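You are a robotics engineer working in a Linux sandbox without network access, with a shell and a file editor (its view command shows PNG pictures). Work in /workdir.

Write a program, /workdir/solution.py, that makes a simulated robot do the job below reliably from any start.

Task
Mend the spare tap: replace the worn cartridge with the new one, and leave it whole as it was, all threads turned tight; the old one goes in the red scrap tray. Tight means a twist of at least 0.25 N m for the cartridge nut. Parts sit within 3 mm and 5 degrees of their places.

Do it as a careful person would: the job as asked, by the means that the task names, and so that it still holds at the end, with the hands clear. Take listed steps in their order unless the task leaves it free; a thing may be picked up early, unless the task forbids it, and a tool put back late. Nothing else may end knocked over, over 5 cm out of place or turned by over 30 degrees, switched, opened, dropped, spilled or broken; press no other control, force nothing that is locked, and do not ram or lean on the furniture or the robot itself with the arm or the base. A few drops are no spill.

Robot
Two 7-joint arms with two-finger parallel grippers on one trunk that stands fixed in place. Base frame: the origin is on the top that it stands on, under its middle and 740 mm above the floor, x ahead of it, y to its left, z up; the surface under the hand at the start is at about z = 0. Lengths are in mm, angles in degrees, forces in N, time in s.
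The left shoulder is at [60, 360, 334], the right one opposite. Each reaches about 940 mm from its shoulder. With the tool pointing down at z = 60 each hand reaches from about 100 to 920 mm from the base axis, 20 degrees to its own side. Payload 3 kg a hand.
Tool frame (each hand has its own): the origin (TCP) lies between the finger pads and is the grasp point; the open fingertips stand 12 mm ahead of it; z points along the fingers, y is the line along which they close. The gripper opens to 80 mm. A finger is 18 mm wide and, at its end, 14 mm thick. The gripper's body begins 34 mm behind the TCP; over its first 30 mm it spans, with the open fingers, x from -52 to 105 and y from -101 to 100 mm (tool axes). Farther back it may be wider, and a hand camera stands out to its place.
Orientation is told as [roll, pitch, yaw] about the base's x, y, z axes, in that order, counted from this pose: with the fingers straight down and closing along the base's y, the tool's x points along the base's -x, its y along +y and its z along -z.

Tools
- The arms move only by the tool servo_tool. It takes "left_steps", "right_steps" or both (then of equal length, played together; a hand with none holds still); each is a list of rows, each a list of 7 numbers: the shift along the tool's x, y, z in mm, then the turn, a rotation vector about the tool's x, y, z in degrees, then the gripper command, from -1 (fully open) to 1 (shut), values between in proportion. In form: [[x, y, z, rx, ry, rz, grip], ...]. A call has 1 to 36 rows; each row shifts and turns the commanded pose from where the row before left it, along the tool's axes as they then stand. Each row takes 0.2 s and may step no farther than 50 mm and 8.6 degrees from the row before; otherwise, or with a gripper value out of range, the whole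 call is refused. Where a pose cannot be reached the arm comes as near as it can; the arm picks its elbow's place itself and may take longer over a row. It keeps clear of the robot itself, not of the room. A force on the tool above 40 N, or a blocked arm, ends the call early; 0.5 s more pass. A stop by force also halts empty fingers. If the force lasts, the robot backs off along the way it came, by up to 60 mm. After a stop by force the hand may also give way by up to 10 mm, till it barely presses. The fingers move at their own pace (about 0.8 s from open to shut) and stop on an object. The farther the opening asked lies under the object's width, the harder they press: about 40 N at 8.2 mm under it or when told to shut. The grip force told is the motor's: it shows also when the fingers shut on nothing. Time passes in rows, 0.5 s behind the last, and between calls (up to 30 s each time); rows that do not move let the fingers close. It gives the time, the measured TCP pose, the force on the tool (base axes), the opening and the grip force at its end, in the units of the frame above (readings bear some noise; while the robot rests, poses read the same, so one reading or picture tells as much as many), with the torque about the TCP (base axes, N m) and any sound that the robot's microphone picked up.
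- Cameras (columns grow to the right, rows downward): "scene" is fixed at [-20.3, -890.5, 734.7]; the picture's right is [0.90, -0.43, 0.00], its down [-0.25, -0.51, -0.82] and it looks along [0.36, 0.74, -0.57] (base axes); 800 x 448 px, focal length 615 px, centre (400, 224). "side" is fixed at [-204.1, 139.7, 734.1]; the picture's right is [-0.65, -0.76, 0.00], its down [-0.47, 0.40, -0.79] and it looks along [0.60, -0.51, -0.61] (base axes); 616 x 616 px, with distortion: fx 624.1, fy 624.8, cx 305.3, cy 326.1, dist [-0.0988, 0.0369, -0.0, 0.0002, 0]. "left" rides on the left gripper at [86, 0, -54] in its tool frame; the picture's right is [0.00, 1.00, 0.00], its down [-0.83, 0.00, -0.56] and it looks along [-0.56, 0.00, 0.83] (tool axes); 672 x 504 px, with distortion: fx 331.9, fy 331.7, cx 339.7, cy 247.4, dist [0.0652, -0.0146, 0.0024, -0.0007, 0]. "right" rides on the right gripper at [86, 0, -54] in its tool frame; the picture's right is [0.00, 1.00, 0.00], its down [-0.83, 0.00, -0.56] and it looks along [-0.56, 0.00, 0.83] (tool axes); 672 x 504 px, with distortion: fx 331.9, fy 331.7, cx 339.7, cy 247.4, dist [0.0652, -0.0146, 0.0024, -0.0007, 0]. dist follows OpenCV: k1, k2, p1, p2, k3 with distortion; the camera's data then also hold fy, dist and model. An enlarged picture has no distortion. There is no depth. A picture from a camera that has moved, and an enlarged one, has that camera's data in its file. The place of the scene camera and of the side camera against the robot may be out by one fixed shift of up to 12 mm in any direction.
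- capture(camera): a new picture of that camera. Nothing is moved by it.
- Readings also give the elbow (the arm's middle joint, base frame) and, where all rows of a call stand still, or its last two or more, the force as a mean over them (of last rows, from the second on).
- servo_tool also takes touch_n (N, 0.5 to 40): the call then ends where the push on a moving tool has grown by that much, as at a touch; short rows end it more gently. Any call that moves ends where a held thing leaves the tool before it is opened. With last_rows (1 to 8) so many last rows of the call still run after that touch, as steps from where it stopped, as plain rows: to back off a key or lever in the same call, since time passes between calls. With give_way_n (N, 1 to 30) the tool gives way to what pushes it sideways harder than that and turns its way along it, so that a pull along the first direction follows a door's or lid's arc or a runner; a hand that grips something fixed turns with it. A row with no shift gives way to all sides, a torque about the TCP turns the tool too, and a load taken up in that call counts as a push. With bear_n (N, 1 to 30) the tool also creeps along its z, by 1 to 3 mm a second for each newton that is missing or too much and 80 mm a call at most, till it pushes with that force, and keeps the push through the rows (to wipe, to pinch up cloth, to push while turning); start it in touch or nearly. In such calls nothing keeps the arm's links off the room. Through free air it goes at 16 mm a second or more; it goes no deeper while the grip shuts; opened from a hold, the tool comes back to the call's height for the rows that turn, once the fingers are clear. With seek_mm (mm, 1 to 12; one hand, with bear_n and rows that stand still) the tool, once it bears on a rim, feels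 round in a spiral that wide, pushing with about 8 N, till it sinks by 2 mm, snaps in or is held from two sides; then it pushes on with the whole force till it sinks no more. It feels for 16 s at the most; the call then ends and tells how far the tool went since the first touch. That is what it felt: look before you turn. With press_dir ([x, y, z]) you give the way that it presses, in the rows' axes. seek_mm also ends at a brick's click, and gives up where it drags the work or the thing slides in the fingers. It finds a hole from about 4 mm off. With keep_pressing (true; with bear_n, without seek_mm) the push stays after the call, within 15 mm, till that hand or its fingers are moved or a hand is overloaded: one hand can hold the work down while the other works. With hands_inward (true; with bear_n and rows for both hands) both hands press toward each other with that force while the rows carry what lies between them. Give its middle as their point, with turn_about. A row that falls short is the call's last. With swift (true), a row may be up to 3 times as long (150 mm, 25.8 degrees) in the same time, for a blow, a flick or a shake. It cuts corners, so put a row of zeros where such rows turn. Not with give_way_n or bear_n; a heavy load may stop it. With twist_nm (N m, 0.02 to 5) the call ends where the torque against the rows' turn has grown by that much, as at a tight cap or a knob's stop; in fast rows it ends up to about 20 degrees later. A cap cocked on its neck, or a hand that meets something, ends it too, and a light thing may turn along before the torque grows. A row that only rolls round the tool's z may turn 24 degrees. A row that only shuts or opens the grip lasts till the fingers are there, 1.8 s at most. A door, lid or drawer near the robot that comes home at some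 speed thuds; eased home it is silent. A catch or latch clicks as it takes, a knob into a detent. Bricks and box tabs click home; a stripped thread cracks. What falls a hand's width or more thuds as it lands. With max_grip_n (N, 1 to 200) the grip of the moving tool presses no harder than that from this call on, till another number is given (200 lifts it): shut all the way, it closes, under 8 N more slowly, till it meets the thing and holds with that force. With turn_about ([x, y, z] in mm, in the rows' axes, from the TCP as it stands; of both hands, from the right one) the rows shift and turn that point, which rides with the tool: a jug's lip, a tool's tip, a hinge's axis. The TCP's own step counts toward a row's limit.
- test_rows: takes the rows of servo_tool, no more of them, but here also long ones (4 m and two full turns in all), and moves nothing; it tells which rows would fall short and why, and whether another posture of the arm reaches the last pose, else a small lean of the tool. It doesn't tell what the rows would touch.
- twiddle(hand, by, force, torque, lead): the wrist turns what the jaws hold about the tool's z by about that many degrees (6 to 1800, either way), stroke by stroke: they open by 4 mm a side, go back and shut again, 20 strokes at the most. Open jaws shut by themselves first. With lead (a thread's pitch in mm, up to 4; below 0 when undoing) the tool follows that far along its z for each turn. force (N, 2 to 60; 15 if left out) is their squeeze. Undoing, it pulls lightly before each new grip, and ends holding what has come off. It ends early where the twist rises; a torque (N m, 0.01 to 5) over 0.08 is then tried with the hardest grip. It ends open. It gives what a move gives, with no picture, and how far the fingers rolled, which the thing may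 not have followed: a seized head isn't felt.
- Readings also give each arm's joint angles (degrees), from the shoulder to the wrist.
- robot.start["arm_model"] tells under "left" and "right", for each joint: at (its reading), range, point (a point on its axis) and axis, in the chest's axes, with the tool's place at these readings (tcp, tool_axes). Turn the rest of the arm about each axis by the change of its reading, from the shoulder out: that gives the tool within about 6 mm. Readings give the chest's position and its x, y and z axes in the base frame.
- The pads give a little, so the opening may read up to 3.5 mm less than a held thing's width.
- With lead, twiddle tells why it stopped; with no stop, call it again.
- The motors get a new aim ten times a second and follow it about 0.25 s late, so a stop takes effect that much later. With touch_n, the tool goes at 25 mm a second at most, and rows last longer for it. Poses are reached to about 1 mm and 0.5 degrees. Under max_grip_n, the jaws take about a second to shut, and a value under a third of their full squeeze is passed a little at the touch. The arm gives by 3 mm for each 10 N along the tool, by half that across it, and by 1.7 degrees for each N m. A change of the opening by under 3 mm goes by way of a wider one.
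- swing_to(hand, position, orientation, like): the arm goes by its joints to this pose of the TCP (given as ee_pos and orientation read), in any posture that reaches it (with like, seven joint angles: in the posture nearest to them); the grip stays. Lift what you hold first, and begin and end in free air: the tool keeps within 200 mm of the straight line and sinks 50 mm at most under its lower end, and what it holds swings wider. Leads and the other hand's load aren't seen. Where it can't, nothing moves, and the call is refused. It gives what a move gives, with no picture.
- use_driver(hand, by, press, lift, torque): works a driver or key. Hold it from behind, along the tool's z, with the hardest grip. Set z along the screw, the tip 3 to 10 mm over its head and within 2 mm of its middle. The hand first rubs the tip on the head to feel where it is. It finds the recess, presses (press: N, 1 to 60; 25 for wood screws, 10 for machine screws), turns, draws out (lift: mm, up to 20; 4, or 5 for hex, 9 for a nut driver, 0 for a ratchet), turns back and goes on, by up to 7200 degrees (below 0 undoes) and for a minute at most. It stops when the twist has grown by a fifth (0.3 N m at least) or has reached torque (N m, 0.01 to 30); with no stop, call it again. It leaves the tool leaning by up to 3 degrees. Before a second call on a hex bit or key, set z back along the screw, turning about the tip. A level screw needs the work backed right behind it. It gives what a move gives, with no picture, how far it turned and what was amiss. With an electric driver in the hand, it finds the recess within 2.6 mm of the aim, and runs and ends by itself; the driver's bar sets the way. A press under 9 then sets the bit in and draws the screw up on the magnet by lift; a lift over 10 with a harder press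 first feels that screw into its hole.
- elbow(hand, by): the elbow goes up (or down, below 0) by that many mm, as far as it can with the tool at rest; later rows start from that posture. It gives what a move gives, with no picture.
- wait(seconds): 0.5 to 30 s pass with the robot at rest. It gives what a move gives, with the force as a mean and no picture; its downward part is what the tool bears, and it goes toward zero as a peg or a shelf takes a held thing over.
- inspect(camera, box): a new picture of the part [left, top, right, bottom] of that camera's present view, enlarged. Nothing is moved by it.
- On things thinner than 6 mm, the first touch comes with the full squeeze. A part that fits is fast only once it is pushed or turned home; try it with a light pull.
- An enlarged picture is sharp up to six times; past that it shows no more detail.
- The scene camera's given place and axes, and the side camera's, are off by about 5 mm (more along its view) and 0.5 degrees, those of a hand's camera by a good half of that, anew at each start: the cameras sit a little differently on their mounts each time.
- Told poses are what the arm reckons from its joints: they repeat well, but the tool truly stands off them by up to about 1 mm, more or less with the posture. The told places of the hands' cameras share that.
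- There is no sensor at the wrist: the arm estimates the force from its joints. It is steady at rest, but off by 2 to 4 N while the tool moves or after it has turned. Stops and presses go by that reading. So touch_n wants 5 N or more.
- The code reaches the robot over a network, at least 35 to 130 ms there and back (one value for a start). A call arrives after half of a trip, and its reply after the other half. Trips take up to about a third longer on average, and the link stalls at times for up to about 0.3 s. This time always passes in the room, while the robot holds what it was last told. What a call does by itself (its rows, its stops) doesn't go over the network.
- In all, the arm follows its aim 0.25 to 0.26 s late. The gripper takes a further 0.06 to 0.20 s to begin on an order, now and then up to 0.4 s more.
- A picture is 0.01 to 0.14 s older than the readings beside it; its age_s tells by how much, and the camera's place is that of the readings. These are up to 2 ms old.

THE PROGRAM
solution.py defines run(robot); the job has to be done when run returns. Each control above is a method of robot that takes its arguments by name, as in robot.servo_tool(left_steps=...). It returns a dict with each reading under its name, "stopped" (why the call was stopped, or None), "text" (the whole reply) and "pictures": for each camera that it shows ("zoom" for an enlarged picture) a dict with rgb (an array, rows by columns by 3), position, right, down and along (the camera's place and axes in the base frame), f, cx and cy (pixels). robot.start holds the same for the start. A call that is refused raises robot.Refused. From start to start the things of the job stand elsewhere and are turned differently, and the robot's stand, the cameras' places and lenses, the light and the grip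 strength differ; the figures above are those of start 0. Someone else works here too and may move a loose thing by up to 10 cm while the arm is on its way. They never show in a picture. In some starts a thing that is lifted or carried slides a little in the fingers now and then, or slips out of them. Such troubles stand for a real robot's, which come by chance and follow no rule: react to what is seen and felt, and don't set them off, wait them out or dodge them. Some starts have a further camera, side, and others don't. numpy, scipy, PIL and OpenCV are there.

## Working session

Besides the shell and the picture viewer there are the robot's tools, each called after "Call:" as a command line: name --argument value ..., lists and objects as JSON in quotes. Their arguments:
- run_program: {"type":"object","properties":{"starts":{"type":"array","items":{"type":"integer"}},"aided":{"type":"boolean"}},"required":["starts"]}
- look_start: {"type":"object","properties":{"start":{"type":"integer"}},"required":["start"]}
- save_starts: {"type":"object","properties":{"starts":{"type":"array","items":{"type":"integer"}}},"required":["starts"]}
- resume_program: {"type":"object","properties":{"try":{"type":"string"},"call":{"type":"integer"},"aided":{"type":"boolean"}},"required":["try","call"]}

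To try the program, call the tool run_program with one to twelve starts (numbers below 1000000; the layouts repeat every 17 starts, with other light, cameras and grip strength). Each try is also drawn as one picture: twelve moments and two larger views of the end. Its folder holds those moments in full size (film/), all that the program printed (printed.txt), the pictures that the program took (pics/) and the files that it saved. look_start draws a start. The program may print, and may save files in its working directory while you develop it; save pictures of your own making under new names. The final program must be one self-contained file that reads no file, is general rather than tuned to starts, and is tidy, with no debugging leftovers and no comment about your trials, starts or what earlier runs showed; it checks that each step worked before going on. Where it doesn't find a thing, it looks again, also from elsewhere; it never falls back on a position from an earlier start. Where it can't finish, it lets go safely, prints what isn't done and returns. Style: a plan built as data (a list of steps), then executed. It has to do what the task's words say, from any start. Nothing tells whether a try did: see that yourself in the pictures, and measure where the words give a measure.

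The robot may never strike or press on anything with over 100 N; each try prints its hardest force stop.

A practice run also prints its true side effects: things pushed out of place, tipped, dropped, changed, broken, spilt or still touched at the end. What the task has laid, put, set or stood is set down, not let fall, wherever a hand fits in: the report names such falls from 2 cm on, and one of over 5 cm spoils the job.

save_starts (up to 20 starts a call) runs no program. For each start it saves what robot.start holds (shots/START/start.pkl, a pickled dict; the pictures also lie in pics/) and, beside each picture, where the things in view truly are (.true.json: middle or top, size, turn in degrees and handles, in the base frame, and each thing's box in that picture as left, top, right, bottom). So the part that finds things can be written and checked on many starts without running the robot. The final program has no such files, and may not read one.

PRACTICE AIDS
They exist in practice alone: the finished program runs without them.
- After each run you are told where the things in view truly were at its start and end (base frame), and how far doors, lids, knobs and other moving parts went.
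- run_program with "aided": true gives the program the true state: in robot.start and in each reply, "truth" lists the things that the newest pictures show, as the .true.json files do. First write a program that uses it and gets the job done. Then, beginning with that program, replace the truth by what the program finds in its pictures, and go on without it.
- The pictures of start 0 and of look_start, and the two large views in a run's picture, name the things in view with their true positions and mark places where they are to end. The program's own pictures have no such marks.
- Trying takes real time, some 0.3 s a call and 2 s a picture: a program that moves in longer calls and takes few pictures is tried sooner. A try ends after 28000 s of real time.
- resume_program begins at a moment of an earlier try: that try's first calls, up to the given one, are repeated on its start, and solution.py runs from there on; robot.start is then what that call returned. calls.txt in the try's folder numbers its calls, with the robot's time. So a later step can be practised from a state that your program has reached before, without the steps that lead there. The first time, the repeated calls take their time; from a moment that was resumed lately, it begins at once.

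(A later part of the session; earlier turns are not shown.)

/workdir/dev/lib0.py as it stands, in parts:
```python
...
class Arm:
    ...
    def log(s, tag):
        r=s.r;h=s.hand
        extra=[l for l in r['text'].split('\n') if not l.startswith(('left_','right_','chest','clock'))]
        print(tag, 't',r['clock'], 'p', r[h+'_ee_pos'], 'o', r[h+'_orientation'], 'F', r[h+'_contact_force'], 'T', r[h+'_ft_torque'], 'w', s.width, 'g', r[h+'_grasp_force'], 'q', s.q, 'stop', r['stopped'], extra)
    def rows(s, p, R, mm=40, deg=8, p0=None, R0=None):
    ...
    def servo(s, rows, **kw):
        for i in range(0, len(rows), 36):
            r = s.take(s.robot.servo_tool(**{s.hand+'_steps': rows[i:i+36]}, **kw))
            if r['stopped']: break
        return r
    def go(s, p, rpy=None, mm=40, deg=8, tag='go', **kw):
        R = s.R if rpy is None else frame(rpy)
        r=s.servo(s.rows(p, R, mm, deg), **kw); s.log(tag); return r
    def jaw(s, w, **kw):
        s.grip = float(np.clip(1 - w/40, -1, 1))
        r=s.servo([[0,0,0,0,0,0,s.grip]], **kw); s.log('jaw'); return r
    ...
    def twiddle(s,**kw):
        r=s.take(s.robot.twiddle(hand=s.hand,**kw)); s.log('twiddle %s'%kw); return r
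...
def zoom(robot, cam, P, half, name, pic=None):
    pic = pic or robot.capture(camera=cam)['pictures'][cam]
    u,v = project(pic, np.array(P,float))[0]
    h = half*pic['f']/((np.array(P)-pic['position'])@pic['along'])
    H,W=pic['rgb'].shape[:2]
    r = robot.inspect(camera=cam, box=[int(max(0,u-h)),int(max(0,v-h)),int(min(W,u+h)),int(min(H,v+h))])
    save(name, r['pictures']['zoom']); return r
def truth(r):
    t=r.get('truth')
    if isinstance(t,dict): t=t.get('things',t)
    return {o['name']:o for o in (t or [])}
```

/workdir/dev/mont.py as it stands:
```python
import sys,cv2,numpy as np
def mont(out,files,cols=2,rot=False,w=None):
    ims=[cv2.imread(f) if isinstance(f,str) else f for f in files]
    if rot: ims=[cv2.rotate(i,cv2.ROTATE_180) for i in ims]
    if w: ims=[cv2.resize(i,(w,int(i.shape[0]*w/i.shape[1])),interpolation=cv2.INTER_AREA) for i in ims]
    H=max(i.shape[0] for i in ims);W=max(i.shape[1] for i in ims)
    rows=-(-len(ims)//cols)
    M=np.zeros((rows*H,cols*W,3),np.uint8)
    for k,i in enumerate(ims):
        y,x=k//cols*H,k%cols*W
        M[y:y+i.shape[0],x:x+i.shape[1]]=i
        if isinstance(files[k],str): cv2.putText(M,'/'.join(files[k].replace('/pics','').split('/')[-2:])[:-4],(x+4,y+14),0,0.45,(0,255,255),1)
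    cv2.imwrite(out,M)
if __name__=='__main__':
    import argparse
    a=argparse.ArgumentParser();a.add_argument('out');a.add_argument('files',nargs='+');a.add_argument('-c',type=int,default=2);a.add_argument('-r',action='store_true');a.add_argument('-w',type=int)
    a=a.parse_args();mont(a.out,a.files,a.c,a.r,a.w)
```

```bash
cd /workdir; R=runs/004_start1; sed -e 's/\["left joints allow[^"]*"//' -e 's/ q \[[^]]*\]//' $R/printed.txt | cut -c1-200; python3 dev/mont.py my/m1.png $R/a?.png -c 3 -w 540
```

```text
go t 1.6 p [379.9, -399.5, 299.6] o [-0.2, 0.0, 0.0] F [-2.6, -1.1, -1.2] T [0.01, -0.13, 0.04] w 80.1 g 0.1 stop None ["right joints allow a turn about the tool's z of: [180.0, -260.0]"]
swing t 4.7 p [370.1, -370.0, 260.2] o [0.0, -34.8, 128.0] F [-1.0, -0.5, 3.6] T [-0.7, -0.62, -0.4] w 80.1 g 0.0 stop None []
go t 5.9 p [349.5, -350.1, 159.6] o [0.0, -35.4, 128.0] F [-1.4, -1.3, 3.8] T [-0.71, -0.55, -0.39] w 80.1 g 0.0 stop None ["right joints allow a turn about the tool's z of: [270.0, -120.0]"]
go t 8.4 p [234.1, -200.1, 330.1] o [-0.1, -0.1, 0.1] F [-1.9, -0.4, -1.2] T [0.18, -0.21, 0.02] w 80.1 g 0.0 stop None ]
go t 10.0 p [235.6, -200.1, 170.5] o [0.0, 0.0, 0.1] F [-1.4, 0.0, -0.5] T [0.11, -0.16, -0.05] w 80.1 g 0.1 stop None ]
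jaw t 11.0 p [235.5, -200.0, 170.4] o [0.0, 0.0, 0.1] F [-1.1, 0.5, -0.7] T [-0.04, -0.21, -0.06] w 56.1 g 0.0 stop None ]
go t 12.3 p [234.7, -199.5, 122.8] o [0.0, 0.0, -0.4] F [-3.5, -0.1, -0.7] T [-0.04, -0.35, 0.08] w 56.1 g 0.1 stop None ]
go t 13.1 p [235.4, -200.3, 122.9] o [0.0, 0.0, 0.1] F [-3.8, 0.2, -1.0] T [-0.08, -0.43, 0.12] w 56.1 g 0.0 stop None ]
    {'name': 'new cartridge', 'centre': [255.0, -49.0, 33.0], 'size': [35.0, 38.0, 66.0], 'yaw': -4.0, 'tilt': 0, 'foot_top_z': [0.0, 66.0]}
    {'name': 'tap dome', 'centre': [235.0, -200.0, 84.0], 'size': [55.0, 55.0, 44.0], 'yaw': -90.0, 'tilt': 0, 'foot_top_z': [62.0, 106.0]}
    {'name': 'spare tap lever', 'centre': [263.0, -200.0, 121.0], 'size': [38.0, 93.0, 25.0], 'yaw': -90.0, 'tilt': 0, 'foot_top_z': [108.0, 133.0]}
    {'name': 'worn cartridge', 'centre': [233.0, -200.0, 91.0], 'size': [35.0, 38.0, 66.0], 'yaw': -90.0, 'tilt': 0, 'foot_top_z': [58.0, 124.0]}
jaw t 14.8 p [235.4, -200.4, 122.8] o [0.0, 0.0, 0.1] F [-3.8, 0.2, -1.0] T [-0.1, -0.44, 0.04] w 37.5 g 28.2 stop None ]
go t 15.6 p [234.9, -199.9, 124.9] o [0.0, 0.0, 0.1] F [-1.4, -0.6, -2.1] T [-0.09, -0.26, 0.05] w 37.5 g 28.1 stop None , 'heard: pop']
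go t 16.6 p [235.0, -199.8, 127.4] o [0.1, 0.0, 0.1] F [-1.7, 0.2, -3.5] T [-0.13, -0.31, -0.08] w 37.5 g 27.3 stop None ]
go t 17.7 p [234.9, -200.1, 132.5] o [0.0, 0.0, 0.1] F [-2.6, 0.3, -2.8] T [-0.01, -0.35, -0.18] w 37.5 g 27.9 stop None ]
go t 18.7 p [234.9, -199.8, 138.0] o [0.1, 0.0, -0.4] F [-2.3, -0.1, -2.4] T [-0.05, -0.37, -0.14] w 37.5 g 27.8 stop None ]
go t 20.2 p [234.9, -199.8, 150.2] o [0.1, 0.1, 0.1] F [-1.5, 0.1, -3.2] T [0.02, -0.15, -0.17] w 37.5 g 28.0 stop None ]
go t 22.6 p [235.2, -200.0, 175.3] o [0.1, 0.1, 0.1] F [-1.6, -0.6, -2.1] T [0.04, -0.17, -0.03] w 37.5 g 27.9 stop None ]
    {'name': 'new cartridge', 'centre': [255.0, -49.0, 33.0], 'size': [35.0, 38.0, 66.0], 'yaw': -4.0, 'tilt': 0, 'foot_top_z': [0.0, 66.0]}
    {'name': 'tap dome', 'centre': [235.0, -200.0, 84.0], 'size': [55.0, 55.0, 44.0], 'yaw': -90.0, 'tilt': 0, 'foot_top_z': [62.0, 106.0]}
    {'name': 'spare tap lever', 'centre': [262.0, -200.0, 174.0], 'size': [38.0, 93.0, 25.0], 'yaw': -90.0, 'tilt': 0, 'foot_top_z': [161.0, 186.0]}
    {'name': 'worn cartridge', 'centre': [233.0, -200.0, 91.0], 'size': [35.0, 38.0, 66.0], 'yaw': -90.0, 'tilt': 0, 'foot_top_z': [58.0, 124.0]}
go t 24.3 p [165.2, -70.3, 173.7] o [-0.4, -0.2, 0.1] F [-2.0, 1.4, -1.3] T [-0.28, -0.24, 0.01] w 37.5 g 27.8 stop None ]
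go t 25.6 p [154.1, -69.2, 40.6] o [0.0, -0.1, 0.1] F [-2.6, -1.1, 0.0] T [0.09, -0.27, -0.08] w 37.5 g 28.5 stop None ]
go t 29.5 p [155.2, -71.0, 14.4] o [0.0, -0.1, -0.4] F [1.1, 0.6, -2.2] T [-0.04, 0.05, 0.16] w 37.5 g 27.8 stop stopped in row 16 (left hand): the force on the tool changed by as much as was asked; t
jaw t 30.8 p [155.2, -71.0, 14.4] o [0.0, -0.1, -0.4] F [1.7, 0.1, -2.8] T [-0.04, 0.09, 0.15] w 75.6 g 0.0 stop None ]
go t 32.2 p [156.3, -70.1, 149.8] o [0.2, 0.1, 0.1] F [0.8, 2.1, -2.3] T [-0.17, 0.07, -0.04] w 75.6 g 0.0 stop None ]
go t 33.7 p [235.1, -200.0, 149.5] o [0.5, 0.2, 0.1] F [0.0, 1.8, -2.8] T [-0.2, 0.05, 0.01] w 75.6 g 0.0 stop None ]
go t 35.3 p [235.1, -200.8, 92.4] o [-0.6, 0.0, 0.1] F [0.5, 1.0, -0.6] T [-0.07, 0.04, 0.13] w 75.6 g 0.0 stop None ]
go t 36.0 p [235.1, -200.0, 92.6] o [-0.2, 0.2, 0.1] F [0.2, 1.0, -1.2] T [-0.01, -0.2, 0.05] w 75.6 g 0.0 stop None ]
jaw t 37.4 p [234.9, -199.8, 91.7] o [0.0, -0.1, -0.3] F [-0.5, 1.7, -2.1] T [-0.1, -0.18, -0.02] w 54.3 g 28.4 stop None , 'heard: pop']
go t 38.6 p [234.7, -200.2, 95.1] o [-0.1, -0.1, 0.2] F [1.4, 0.1, -0.3] T [-0.07, 0.21, 0.04] w 54.3 g 27.6 stop None ]
go t 39.4 p [234.7, -200.0, 95.6] o [0.0, -0.1, 0.2] F [-0.2, -0.2, 0.6] T [0.1, -0.1, -0.03] w 54.3 g 28.2 stop None ]
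go t 40.5 p [235.3, -199.8, 97.2] o [0.4, 0.1, -0.3] F [-0.7, -0.4, -2.8] T [-0.05, -0.02, 0.0] w 54.3 g 27.8 stop None ]
    {'name': 'new cartridge', 'centre': [255.0, -49.0, 33.0], 'size': [35.0, 38.0, 66.0], 'yaw': -4.0, 'tilt': 0, 'foot_top_z': [0.0, 66.0]}
    {'name': 'cartridge nut', 'centre': [235.0, -200.0, 85.0], 'size': [48.0, 48.0, 23.0], 'yaw': -90.0, 'tilt': 0, 'foot_top_z': [74.0, 97.0]}
    {'name': 'tap dome', 'centre': [236.0, -199.0, 90.0], 'size': [55.0, 55.0, 44.0], 'yaw': -90.0, 'tilt': 1, 'foot_top_z': [68.0, 112.0]}
    {'name': 'spare tap lever', 'centre': [183.0, -71.0, 13.0], 'size': [38.0, 93.0, 25.0], 'yaw': -90.0, 'tilt': 0, 'foot_top_z': [0.0, 25.0]}
    {'name': 'worn cartridge', 'centre': [233.0, -200.0, 91.0], 'size': [35.0, 38.0, 66.0], 'yaw': -90.0, 'tilt': 0, 'foot_top_z': [58.0, 124.0]}
```

View /workdir/my/m1.png

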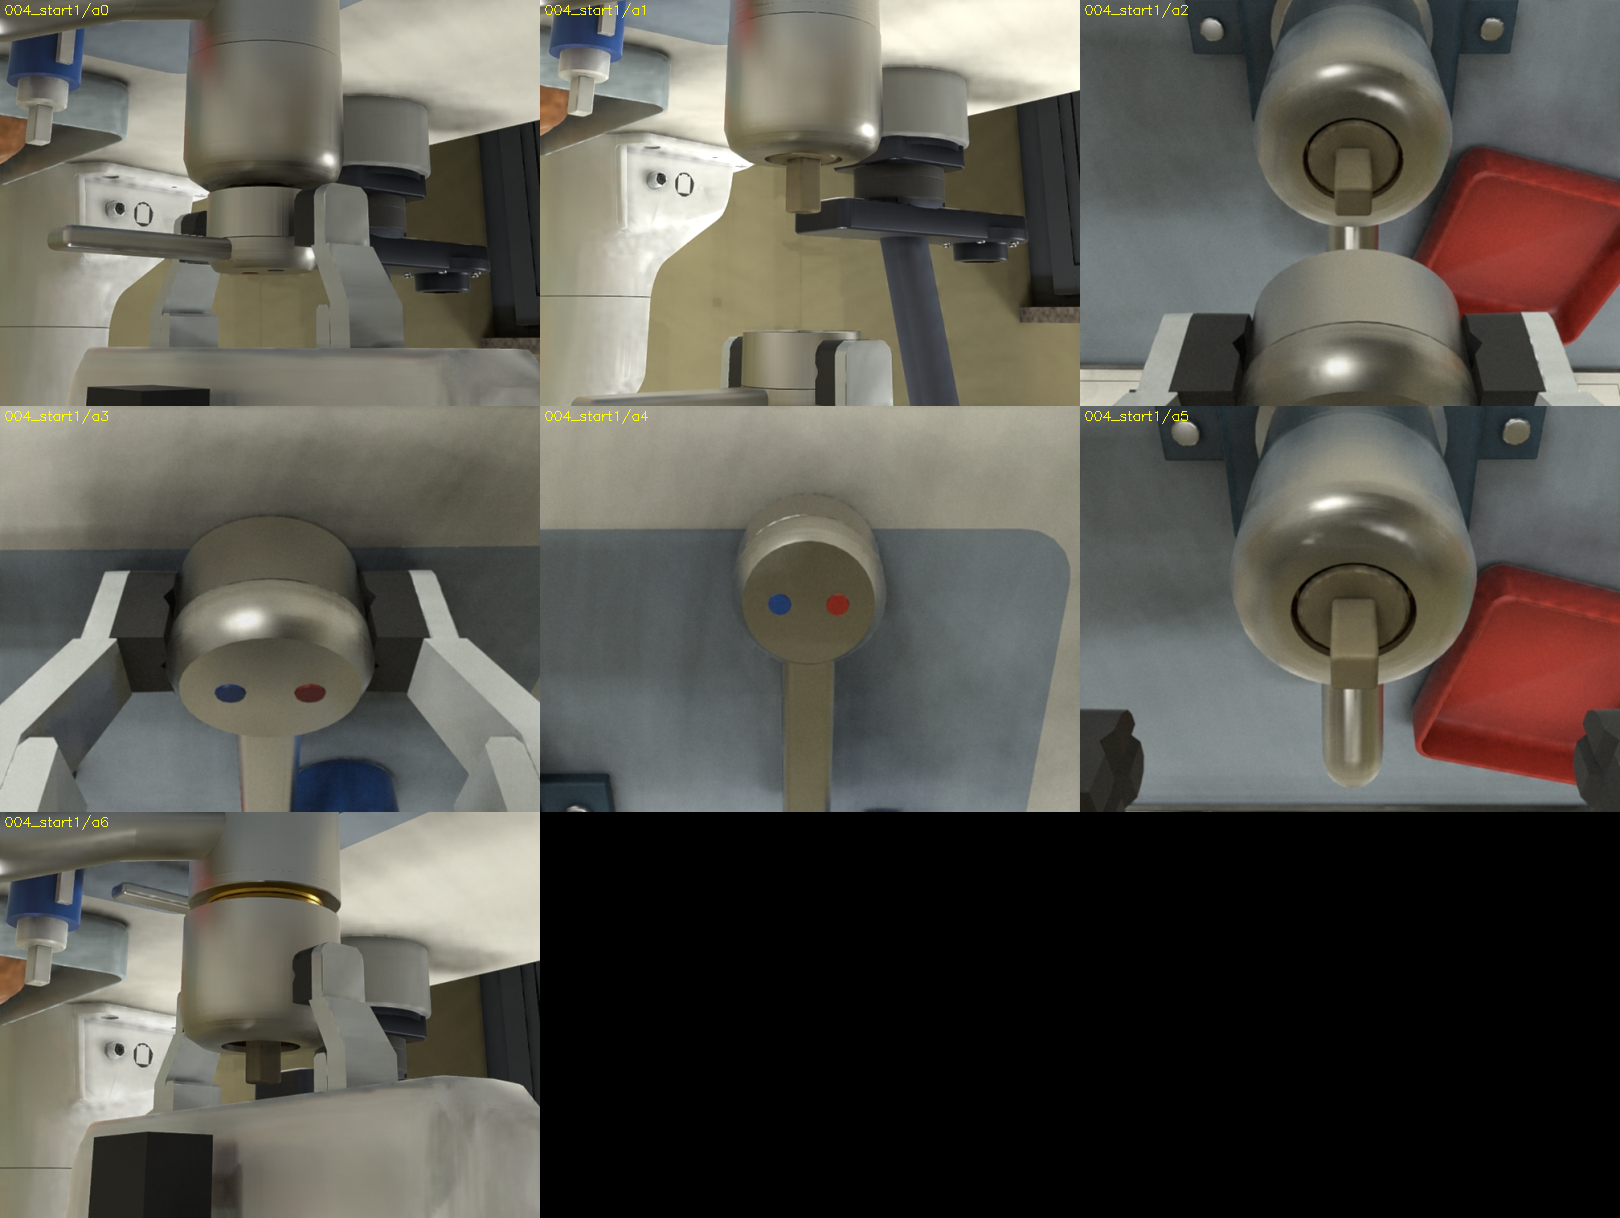

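```bash
cd /workdir; python3 - <<'EOF'
s=open('dev/lib0.py').read()
s=s.replace("('left_','right_','chest','clock')","('left_','right_','chest','clock','left joints','right joints')").replace("'q', s.q, ","")
s+='''
def tr(robot,cam='right',names=('tap','cart','nut')):
    r=robot.capture(camera=cam)
    for n,o in truth(r).items():
        if any(w in n for w in names): print('   ',n,o['centre'],o['yaw'],o['tilt'],o['foot_top_z'])
    return r['pictures'][cam]
'''
open('dev/lib0.py','w').write(s)
EOF
cat > dev/e3.py <<'EOF'
def run(robot):
    L=Arm(robot,'left'); x,y=235,-200
    L.go([x,y,170],[0,0,0],mm=8)
    zoom(robot,'right',[x,y,100],70,'a0',tr(robot))
    zoom(robot,'left',[x,y,130],70,'a1')
    L.go([120,-160,170],[0,0,0])
    L.go([120,-160,45],[0,0,0])
    L.go([120,-160,20],[0,0,0],mm=2,touch_n=6)
    print(L.r['text'])
    L.jaw(80)
    L.go([120,-160,150],[0,0,0])
    zoom(robot,'left',[120,-160,30],50,'a2')
    L.go([x,y,150],[0,0,0])
    zoom(robot,'left',[x,y,95],45,'a3')
    for i in range(4):
        L.servo([[0,0,0,0,0,0,-1]]);L.log('zero')
    for i in range(6):
        L.servo([[0.5,0,0,0,0,0,-1]]);L.log('x+.5')
    for i in range(6):
        L.servo([[-0.5,0,0,0,0,0,-1]]);L.log('x-.5')
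    for i in range(8):
        L.servo([[0,0,-20*(-1)**i,0,0,0,-1]]);L.log('z20')
    L.go([x,y,93],[0,0,0],mm=15)
    L.jaw(58)
    L.twiddle(by=-180,force=40,lead=-1.5)
    print(L.r['text'])
    zoom(robot,'right',[x,y,90],50,'a4',tr(robot))
    L.twiddle(by=-180,force=40,lead=-1.5)
    zoom(robot,'right',[x,y,90],50,'a5',tr(robot))
EOF
cat dev/lib0.py dev/e3.py > solution.py
```

```text
(no output)
```

Call:
resume_program --try "004_start1" --call 41 --aided true

```text
start 1: the program ran to its end; ended at 115 s after 47 calls; force stops 0; side effects: none; picture: runs/005_start1/film.png
truly, at the start (base frame, mm): new cartridge middle [255.0, -49.0, 33.0], turned -4.0 degrees; tap dome middle [235.0, -200.0, 84.0], turned -90.0 degrees; spare tap lever middle [263.0, -200.0, 121.0], turned -90.0 degrees; red scrap tray top [354.0, -112.0, 4.0], turned 164.0 degrees; leaflet middle [557.0, -234.0, 133.0], turned -91.0 degrees; pink baby bottle middle [390.0, -551.0, 53.0], turned -105.0 degrees; blue baby bottle middle [300.0, -551.0, 53.0], turned -80.0 degrees; yellow baby bottle middle [210.0, -551.0, 53.0], turned -70.0 degrees; scrap tray middle [354.0, -112.0, 13.0], turned -16.0 degrees; leaflet middle [574.0, -786.0, 133.0], turned -90.0 degrees; bottle nipple middle [235.0, -651.0, 19.0], turned -90.0 degrees
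truly, at the end (base frame, mm): new cartridge middle [255.0, -49.0, 33.0], turned -4.0 degrees; cartridge nut middle [235.0, -200.0, 87.0], turned -89.0 degrees; tap dome middle [120.0, -159.0, 22.0], turned -90.0 degrees; spare tap lever middle [183.0, -71.0, 13.0], turned -90.0 degrees; worn cartridge middle [233.0, -200.0, 91.0], turned -90.0 degrees; red scrap tray top [354.0, -112.0, 4.0], turned 164.0 degrees; scrap tray middle [354.0, -112.0, 13.0], turned -16.0 degrees; pink baby bottle middle [390.0, -551.0, 53.0], turned -105.0 degrees; blue baby bottle middle [300.0, -551.0, 53.0], turned -80.0 degrees; leaflet middle [557.0, -234.0, 133.0], turned -91.0 degrees; yellow baby bottle middle [210.0, -551.0, 53.0], turned -70.0 degrees; bottle nipple middle [235.0, -651.0, 19.0], turned -90.0 degrees; orange baby t-shirt middle [265.0, 159.0, 23.0], its own corners (two of the hem, then the upper outer ends) [[268.0, 144.0, 9.0], [275.0, 162.0, 5.0], [207.0, 219.0, 5.0], [345.0, 164.0, 5.0]], the middle of its top edge [253.0, 59.0, 6.0], 29% lying open; laundry tray middle [355.0, 145.0, 18.0], turned -90.0 degrees; pink bottle collar middle [140.0, -636.0, 10.0], turned -90.0 degrees; teal baby t-shirt middle [439.0, 148.0, 25.0], its own corners (two of the hem, then the upper outer ends) [[490.0, 208.0, 6.0], [484.0, 183.0, 5.0], [523.0, 130.0, 9.0], [423.0, 186.0, 10.0]], the middle of its top edge [391.0, 142.0, 9.0], 29% lying open
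9.6, 169.6] o [0.0, 0.0, 0.2] F [1.8, 0.2, -1.9] T [-0.13, 0.16, -0.23] w 80.1 g 0.0 stop None []
z20 t 70.5 p [235.2, -200.3, 149.9] o [0.0, 0.0, 0.2] F [0.9, -1.7, -1.3] T [0.11, 0.08, -0.1] w 80.1 g 0.1 stop None []
z20 t 71.2 p [234.8, -199.6, 169.4] o [0.0, 0.0, 0.2] F [1.4, -2.4, -1.6] T [0.16, 0.0, -0.12] w 80.1 g 0.0 stop None []
z20 t 72.0 p [235.0, -200.6, 150.3] o [0.0, 0.0, 0.2] F [1.9, -2.2, -0.5] T [0.18, 0.27, 0.01] w 80.1 g 0.0 stop None []
go t 73.4 p [234.9, -200.0, 92.0] o [0.0, 0.0, 0.2] F [1.5, -0.8, -0.8] T [-0.02, 0.32, 0.04] w 80.1 g 0.0 stop None []
jaw t 75.3 p [235.8, -199.7, 92.2] o [0.0, 0.0, 0.2] F [1.6, -1.0, -1.1] T [0.09, 0.2, -0.05] w 57.9 g 0.2 stop None []
twiddle {'by': -180, 'force': 40, 'lead': -1.5} t 94.6 p [234.3, -200.9, 93.6] o [1.4, 0.0, 0.3] F [0.8, -1.9, -1.5] T [0.03, 0.14, -0.04] w 73.2 g 0.1 stop None ['fingers rolled: -180.0', 'strokes: 2']
clock: 94.6
left_ee_pos: [234.3, -200.9, 93.6]
left_orientation: [1.4, 0.0, 0.3]
left_contact_force: [0.8, -1.9, -1.5]
left_mean force: [0.58, -0.89, -1.04]
left_ft_torque: [0.03, 0.14, -0.04]
left_width: 73.2
left_grasp_force: 0.1
left_joint angles: [66.9, 28.0, 5.9, 118.0, -5.4, 35.5, 76.8]
left_elbow: [139.1, 152.8, 574.1]
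right_ee_pos: [349.4, -350.2, 159.7]
right_orientation: [0.0, -35.2, 127.9]
right_contact_force: [-1.7, -1.0, 2.9]
right_mean force: [-1.83, -1.08, 2.82]
right_ft_torque: [-0.77, -0.55, -0.35]
right_width: 80.1
right_grasp_force: 0.1
right_joint angles: [65.0, -60.7, -87.9, 156.8, -37.4, 68.5, -104.8]
right_elbow: [19.0, -643.0, 491.1]
chest position: [0.1, 0.1, 333.9]
chest axes: [[1.0, 0.0, 0.0], [0.0, 1.0, 0.0], [0.0, 0.0, 1.0]]
fingers rolled: -180.0
strokes: 2
    new cartridge [255.0, -49.0, 33.0] -4.0 0 [0.0, 66.0]
    cartridge nut [235.0, -200.0, 86.0] 90.0 0 [75.0, 98.0]
    tap dome [120.0, -159.0, 22.0] -90.0 0 [0.0, 44.0]
    spare tap lever [183.0, -71.0, 13.0] -90.0 0 [0.0, 25.0]
    worn cartridge [233.0, -200.0, 91.0] -90.0 0 [58.0, 124.0]
twiddle {'by': -180, 'force': 40, 'lead': -1.5} t 114.5 p [235.5, -200.6, 94.0] o [0.1, 0.4, 0.9] F [2.4, -1.4, -1.5] T [0.21, 0.4, -0.04] w 72.9 g 0.0 stop None ['fingers rolled: -180.0', 'strokes: 2']
    new cartridge [255.0, -49.0, 33.0] -4.0 0 [0.0, 66.0]
    cartridge nut [235.0, -200.0, 87.0] -89.0 0 [76.0, 99.0]
    tap dome [120.0, -159.0, 22.0] -90.0 0 [0.0, 44.0]
    spare tap lever [183.0, -71.0, 13.0] -90.0 0 [0.0, 25.0]
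    worn cartridge [233.0, -200.0, 91.0] -90.0 0 [58.0, 124.0]
```

```bash
cd /workdir; R=runs/005_start1; head -75 $R/printed.txt | grep -v '^right_\|^left_\|^chest' | cut -c1-260; python3 dev/mont.py my/m1.png $R/a?.png -c 3 -w 540
```

```text
go t 43.2 p [235.7, -199.7, 171.7] o [-0.4, 0.3, 0.2] F [-0.3, 0.0, -1.8] T [-0.09, 0.05, 0.06] w 54.3 g 28.2 stop None []
    new cartridge [255.0, -49.0, 33.0] -4.0 0 [0.0, 66.0]
    cartridge nut [235.0, -200.0, 85.0] -90.0 0 [74.0, 97.0]
    tap dome [236.0, -199.0, 164.0] -90.0 0 [142.0, 186.0]
    spare tap lever [183.0, -71.0, 13.0] -90.0 0 [0.0, 25.0]
    worn cartridge [233.0, -200.0, 91.0] -90.0 0 [58.0, 124.0]
go t 45.1 p [119.9, -159.4, 168.8] o [0.3, -0.4, -0.1] F [-1.2, -0.9, -1.4] T [0.12, -0.06, 0.08] w 54.3 g 27.8 stop None []
go t 46.5 p [120.2, -161.5, 45.9] o [0.0, 0.1, -0.1] F [-2.1, 0.6, -0.4] T [-0.15, -0.13, 0.11] w 54.3 g 28.1 stop None []
go t 49.0 p [119.3, -159.8, 29.4] o [0.0, 0.0, -0.1] F [0.4, -1.5, 0.2] T [0.12, 0.07, -0.01] w 54.3 g 28.0 stop stopped in row 10 (left hand): the force on the tool changed by as much as was asked; the commanded pose now lies on the row's line, as far along a
clock: 49.0
left joints allow a turn about the tool's z of: [260.0, -50.0]
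stopped in row 10 (left hand): the force on the tool changed by as much as was asked; the commanded pose now lies on the row's line, as far along as the tool got
jaw t 50.2 p [119.4, -159.8, 29.4] o [0.0, 0.1, -0.1] F [0.9, -1.9, -0.4] T [0.24, 0.04, 0.04] w 80.1 g 0.1 stop None []
go t 51.6 p [120.3, -159.3, 150.5] o [0.0, 0.1, -0.1] F [4.3, -2.3, -1.4] T [0.19, 0.45, -0.1] w 80.1 g 0.1 stop None []
go t 53.1 p [235.4, -199.7, 149.5] o [0.1, 0.1, 0.1] F [0.1, -0.1, -1.7] T [0.11, 0.13, -0.19] w 80.1 g 0.0 stop None []
zero t 54.0 p [235.1, -199.5, 149.6] o [0.0, 0.0, 0.2] F [0.6, 0.1, -1.6] T [0.13, 0.18, -0.24] w 80.1 g 0.1 stop None []
zero t 54.8 p [235.1, -199.5, 149.6] o [0.0, 0.0, 0.2] F [0.4, 0.1, -1.7] T [0.14, 0.21, -0.2] w 80.1 g 0.1 stop None []
zero t 55.5 p [235.1, -199.5, 149.6] o [0.0, 0.0, 0.2] F [0.6, 0.1, -1.6] T [0.07, 0.23, -0.17] w 80.1 g 0.0 stop None []
zero t 56.3 p [235.1, -199.5, 149.6] o [0.0, 0.0, 0.2] F [0.5, 0.1, -1.4] T [0.03, 0.21, -0.15] w 80.1 g 0.0 stop None []
x+.5 t 57.1 p [235.1, -199.5, 149.6] o [0.0, 0.0, 0.2] F [0.8, 0.2, -1.1] T [-0.01, 0.19, -0.17] w 80.1 g 0.1 stop None []
x+.5 t 57.9 p [234.1, -200.1, 149.8] o [0.0, 0.0, 0.2] F [0.9, -0.3, -0.8] T [0.09, 0.15, -0.13] w 80.1 g 0.1 stop None []
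x+.5 t 58.6 p [234.1, -200.1, 149.8] o [0.0, 0.0, 0.2] F [0.8, -0.5, -0.6] T [0.17, 0.16, -0.1] w 80.1 g 0.1 stop None []
x+.5 t 59.4 p [233.3, -200.5, 149.6] o [0.0, 0.0, 0.2] F [0.8, -0.4, -0.9] T [0.14, 0.14, -0.17] w 80.1 g 0.0 stop None []
x+.5 t 60.2 p [233.3, -200.5, 149.6] o [0.0, 0.0, 0.2] F [1.1, -0.5, -1.1] T [0.15, 0.16, -0.2] w 80.1 g 0.1 stop None []
x+.5 t 61.1 p [232.7, -199.6, 149.6] o [0.0, 0.0, 0.2] F [2.2, -0.9, -0.8] T [0.08, 0.24, -0.11] w 80.1 g 0.2 stop None []
x-.5 t 61.9 p [232.8, -199.5, 149.5] o [0.0, 0.0, 0.2] F [1.2, -0.3, -0.5] T [0.13, 0.15, -0.11] w 80.1 g 0.1 stop None []
x-.5 t 62.6 p [233.2, -200.6, 149.4] o [0.0, 0.0, 0.2] F [1.9, 0.1, -0.9] T [0.14, 0.06, -0.03] w 80.1 g 0.1 stop None []
x-.5 t 63.4 p [234.1, -199.8, 149.4] o [0.0, 0.0, 0.2] F [1.5, 0.8, -0.7] T [0.07, -0.01, -0.2] w 80.1 g 0.1 stop None []
x-.5 t 64.2 p [234.1, -199.8, 149.5] o [0.0, 0.0, 0.2] F [1.4, 1.0, -0.6] T [0.02, 0.02, -0.25] w 80.1 g 0.0 stop None []
x-.5 t 64.9 p [234.1, -199.8, 149.4] o [0.0, 0.0, 0.2] F [1.5, 0.9, -0.4] T [0.06, 0.04, -0.24] w 80.1 g 0.0 stop None []
x-.5 t 65.7 p [235.0, -199.6, 149.6] o [0.0, 0.0, 0.2] F [1.1, 0.5, -1.0] T [-0.04, 0.06, -0.18] w 80.1 g 0.1 stop None []
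z20 t 66.5 p [235.0, -199.5, 169.6] o [0.0, 0.0, 0.2] F [1.4, -1.9, -2.5] T [0.26, 0.09, -0.23] w 80.1 g 0.1 stop None []
z20 t 67.2 p [235.5, -200.4, 149.5] o [0.0, 0.0, 0.2] F [1.5, 0.5, -0.7] T [0.04, 0.18, 0.03] w 80.1 g 0.0 stop None []
z20 t 68.2 p [235.0, -199.9, 170.0] o [0.0, 0.0, 0.2] F [3.0, -0.8, -3.3] T [0.03, 0.33, -0.16] w 80.1 g 0.1 stop None []
z20 t 68.9 p [235.2, -200.1, 149.1] o [0.0, 0.0, 0.2] F [1.6, -2.1, -1.4] T [0.26, 0.17, -0.08] w 80.1 g 0.1 stop None []
z20 t 69.7 p [235.2, -199.6, 169.6] o [0.0, 0.0, 0.2] F [1.8, 0.2, -1.9] T [-0.13, 0.16, -0.23] w 80.1 g 0.0 stop None []
z20 t 70.5 p [235.2, -200.3, 149.9] o [0.0, 0.0, 0.2] F [0.9, -1.7, -1.3] T [0.11, 0.08, -0.1] w 80.1 g 0.1 stop None []
z20 t 71.2 p [234.8, -199.6, 169.4] o [0.0, 0.0, 0.2] F [1.4, -2.4, -1.6] T [0.16, 0.0, -0.12] w 80.1 g 0.0 stop None []
z20 t 72.0 p [235.0, -200.6, 150.3] o [0.0, 0.0, 0.2] F [1.9, -2.2, -0.5] T [0.18, 0.27, 0.01] w 80.1 g 0.0 stop None []
go t 73.4 p [234.9, -200.0, 92.0] o [0.0, 0.0, 0.2] F [1.5, -0.8, -0.8] T [-0.02, 0.32, 0.04] w 80.1 g 0.0 stop None []
jaw t 75.3 p [235.8, -199.7, 92.2] o [0.0, 0.0, 0.2] F [1.6, -1.0, -1.1] T [0.09, 0.2, -0.05] w 57.9 g 0.2 stop None []
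twiddle {'by': -180, 'force': 40, 'lead': -1.5} t 94.6 p [234.3, -200.9, 93.6] o [1.4, 0.0, 0.3] F [0.8, -1.9, -1.5] T [0.03, 0.14, -0.04] w 73.2 g 0.1 stop None ['fingers rolled: -180.0', 'strokes: 2']
clock: 94.6
```

View /workdir/my/m1.png

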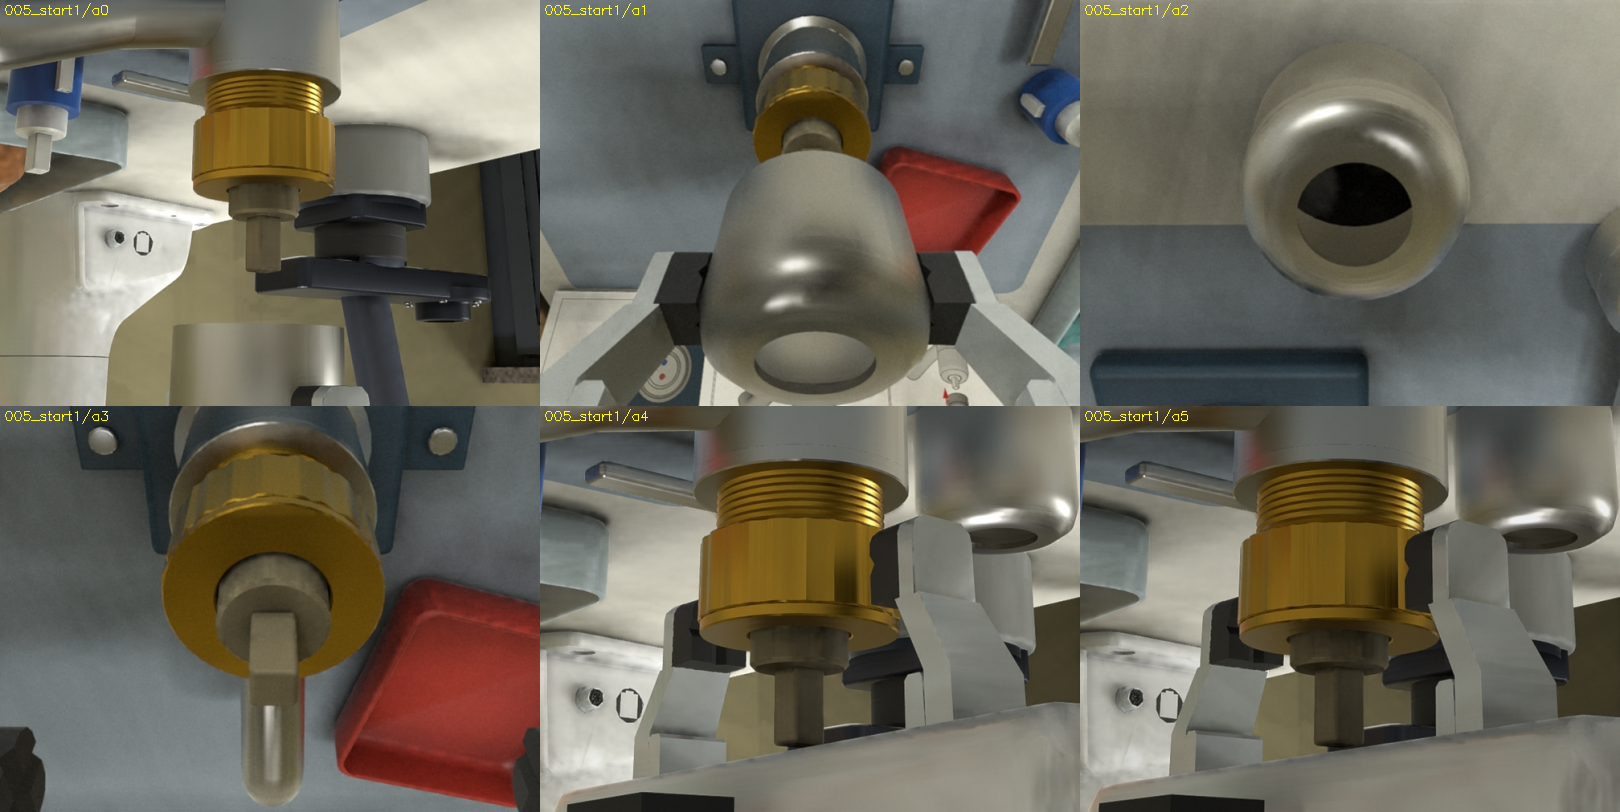

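```bash
cd /workdir; tail -3 runs/005_start1/calls.txt; cat > dev/e4.py <<'EOF'
import time
def run(robot):
    L=Arm(robot,'left'); x,y=235,-200
    for i in range(8):
        t=time.time()
        L.twiddle(by=-360,force=30,lead=-2)
        print('real',time.time()-t)
        tr(robot,names=('nut','worn'))
        if L.width<52: break
    L.grip=1
    zoom(robot,'right',[x,y,90],50,'a0',tr(robot))
    L.go([x,y,170],[0,0,0],mm=4)
    zoom(robot,'right',[x,y,100],70,'a1',tr(robot))
    zoom(robot,'left',[x,y,130],60,'a2')
    L.go([165,20,170],[0,0,0])
    L.go([165,20,35],[0,0,0])
    L.go([165,20,10],[0,0,0],mm=2,touch_n=6)
    L.jaw(80)
    L.go([165,20,150],[0,0,0])
    zoom(robot,'left',[165,20,15],50,'a3')
    L.go([x,y,150],[0,0,0])
    zoom(robot,'left',[x,y,95],45,'a4')
    L.jaw(40)
    L.go([x,y,118],[0,0,0],mm=15)
    L.jaw(0,max_grip_n=30)
    for z in (120,123,128,138,150,185):
        L.go([x,y,z],[0,0,0],mm=3)
    zoom(robot,'right',[x,y,110],70,'a5',tr(robot))
    zoom(robot,'left',[x,y,130],60,'a6')
    L.go([354,-112,185],[0,0,0])
    L.go([354,-112,80],[0,0,0])
    L.go([354,-112,55],[0,0,0],mm=2,touch_n=6)
    L.jaw(60)
    L.go([354,-112,150],[0,0,0])
    zoom(robot,'left',[354,-112,30],70,'a7')
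    L.go([x,y,130],[0,0,0])
    zoom(robot,'left',[x,y,80],40,'a8')
    L.go([x+60,y,170],[0,0,0])
    L.go([x+20,y,160],[0,20,0])
    zoom(robot,'left',[x,y,80],35,'a9')
    L.go([x,y,160],[0,0,0])
EOF
cat dev/lib0.py dev/e4.py > solution.py
```

```text
86 114.5 s twiddle
87 114.5 s capture
88 114.6 s inspect
```

Call:
resume_program --try "005_start1" --call 88 --aided true

```text
start 1: the program ran to its end; ended at 259 s after 51 calls; force stops 2, the hardest at 40 N; side effects: none; picture: runs/006_start1/film.png
truly, at the start (base frame, mm): new cartridge middle [255.0, -49.0, 33.0], turned -4.0 degrees; tap dome middle [235.0, -200.0, 84.0], turned -90.0 degrees; spare tap lever middle [263.0, -200.0, 121.0], turned -90.0 degrees; red scrap tray top [354.0, -112.0, 4.0], turned 164.0 degrees; leaflet middle [557.0, -234.0, 133.0], turned -91.0 degrees; pink baby bottle middle [390.0, -551.0, 53.0], turned -105.0 degrees; blue baby bottle middle [300.0, -551.0, 53.0], turned -80.0 degrees; yellow baby bottle middle [210.0, -551.0, 53.0], turned -70.0 degrees; scrap tray middle [354.0, -112.0, 13.0], turned -16.0 degrees; leaflet middle [574.0, -786.0, 133.0], turned -90.0 degrees; bottle nipple middle [235.0, -651.0, 19.0], turned -90.0 degrees
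truly, at the end (base frame, mm): new cartridge middle [255.0, -49.0, 33.0], turned -4.0 degrees; cartridge nut middle [179.0, 1.0, 25.0], turned 164.0 degrees; tap dome middle [120.0, -159.0, 22.0], turned -90.0 degrees; spare tap lever middle [183.0, -71.0, 13.0], turned -90.0 degrees; worn cartridge middle [354.0, -111.0, 37.0], turned -89.0 degrees; red scrap tray top [354.0, -112.0, 4.0], turned 164.0 degrees; scrap tray middle [354.0, -112.0, 13.0], turned -16.0 degrees; pink baby bottle middle [390.0, -551.0, 53.0], turned -105.0 degrees; blue baby bottle middle [300.0, -551.0, 53.0], turned -80.0 degrees; leaflet middle [557.0, -234.0, 133.0], turned -91.0 degrees; yellow baby bottle middle [210.0, -551.0, 53.0], turned -70.0 degrees; bottle nipple middle [235.0, -651.0, 19.0], turned -90.0 degrees; pink bottle collar middle [140.0, -636.0, 10.0], turned -90.0 degrees; orange baby t-shirt middle [265.0, 159.0, 23.0], its own corners (two of the hem, then the upper outer ends) [[268.0, 144.0, 9.0], [275.0, 163.0, 5.0], [208.0, 219.0, 5.0], [345.0, 165.0, 5.0]], the middle of its top edge [252.0, 59.0, 6.0], 28% lying open; laundry tray middle [355.0, 146.0, 18.0], turned -90.0 degrees; bottle nipple middle [235.0, -726.0, 19.0], turned -90.0 degrees
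 F [-3.8, -0.8, -3.2] T [0.09, 0.17, 0.0] w 8.4 g 29.6 stop None ['stops so far: 2, the hardest at 40 N']
go t 243.2 p [235.4, -200.2, 151.1] o [0.0, -0.4, 0.2] F [-0.5, -0.8, -0.8] T [0.04, 0.05, -0.05] w 8.4 g 29.2 stop None ['stops so far: 2, the hardest at 40 N']
go t 246.2 p [235.7, -199.9, 184.5] o [-0.2, 0.0, -0.1] F [-1.1, 0.0, -1.5] T [0.03, -0.01, -0.12] w 8.4 g 30.0 stop None ['stops so far: 2, the hardest at 40 N']
    new cartridge [255.0, -49.0, 33.0] -4.0 0 [0.0, 66.0]
    cartridge nut [179.0, 1.0, 25.0] 164.0 90 [-8.0, 57.0]
    tap dome [120.0, -159.0, 22.0] -90.0 0 [0.0, 44.0]
    spare tap lever [183.0, -71.0, 13.0] -90.0 0 [0.0, 25.0]
    worn cartridge [235.0, -200.0, 157.0] -90.0 1 [123.0, 190.0]
go t 247.9 p [353.7, -112.0, 185.1] o [-0.3, 0.1, -0.2] F [0.8, -3.0, -0.8] T [0.26, -0.13, 0.06] w 8.4 g 29.1 stop None ['stops so far: 2, the hardest at 40 N']
go t 249.0 p [353.9, -111.8, 80.3] o [0.5, -0.2, -0.1] F [0.6, -0.4, -2.0] T [0.04, -0.13, 0.15] w 8.4 g 29.2 stop None ['stops so far: 2, the hardest at 40 N']
go t 251.6 p [354.6, -111.5, 64.8] o [0.3, 0.2, 0.4] F [-0.6, -0.3, 2.0] T [0.04, -0.02, -0.07] w 8.4 g 29.2 stop stopped in row 10 (left hand): the force on the tool changed by as much as was asked; the commanded pose now lies on the row's line, as far along as the tool got ['stops so far: 2, the hardest at 40 N', "stopped in row 10 (left hand): the force on the tool changed by as much as was asked; the commanded pose now lies on the row's line, as far along as the tool got"]
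jaw t 252.8 p [354.5, -111.4, 64.6] o [-0.2, -0.1, 0.4] F [-1.6, -0.1, 1.5] T [0.02, -0.01, -0.17] w 60.3 g 0.1 stop None ['stops so far: 2, the hardest at 40 N']
go t 254.0 p [354.2, -111.8, 150.0] o [0.3, 0.2, -0.2] F [1.1, -0.5, 1.1] T [0.05, 0.22, -0.19] w 60.3 g 0.1 stop None ['stops so far: 2, the hardest at 40 N']
go t 255.5 p [234.5, -200.9, 130.1] o [0.1, -0.1, 0.2] F [1.5, -0.1, 0.7] T [0.16, 0.34, -0.14] w 60.3 g 0.2 stop None ['stops so far: 2, the hardest at 40 N']
go t 256.6 p [295.5, -199.1, 169.6] o [0.0, 0.2, -0.4] F [-0.2, 0.2, 2.3] T [-0.14, 0.16, -0.28] w 60.3 g 0.0 stop None ['stops so far: 2, the hardest at 40 N']
go t 257.8 p [254.8, -200.8, 160.8] o [-0.4, 19.7, -0.2] F [-0.6, -0.9, 0.7] T [0.19, -0.03, -0.01] w 60.3 g 0.1 stop None ['stops so far: 2, the hardest at 40 N']
go t 259.1 p [235.5, -199.9, 159.7] o [0.3, 0.0, 0.3] F [0.4, -1.1, 1.1] T [0.27, 0.16, -0.1] w 60.3 g 0.1 stop None ['stops so far: 2, the hardest at 40 N']
```

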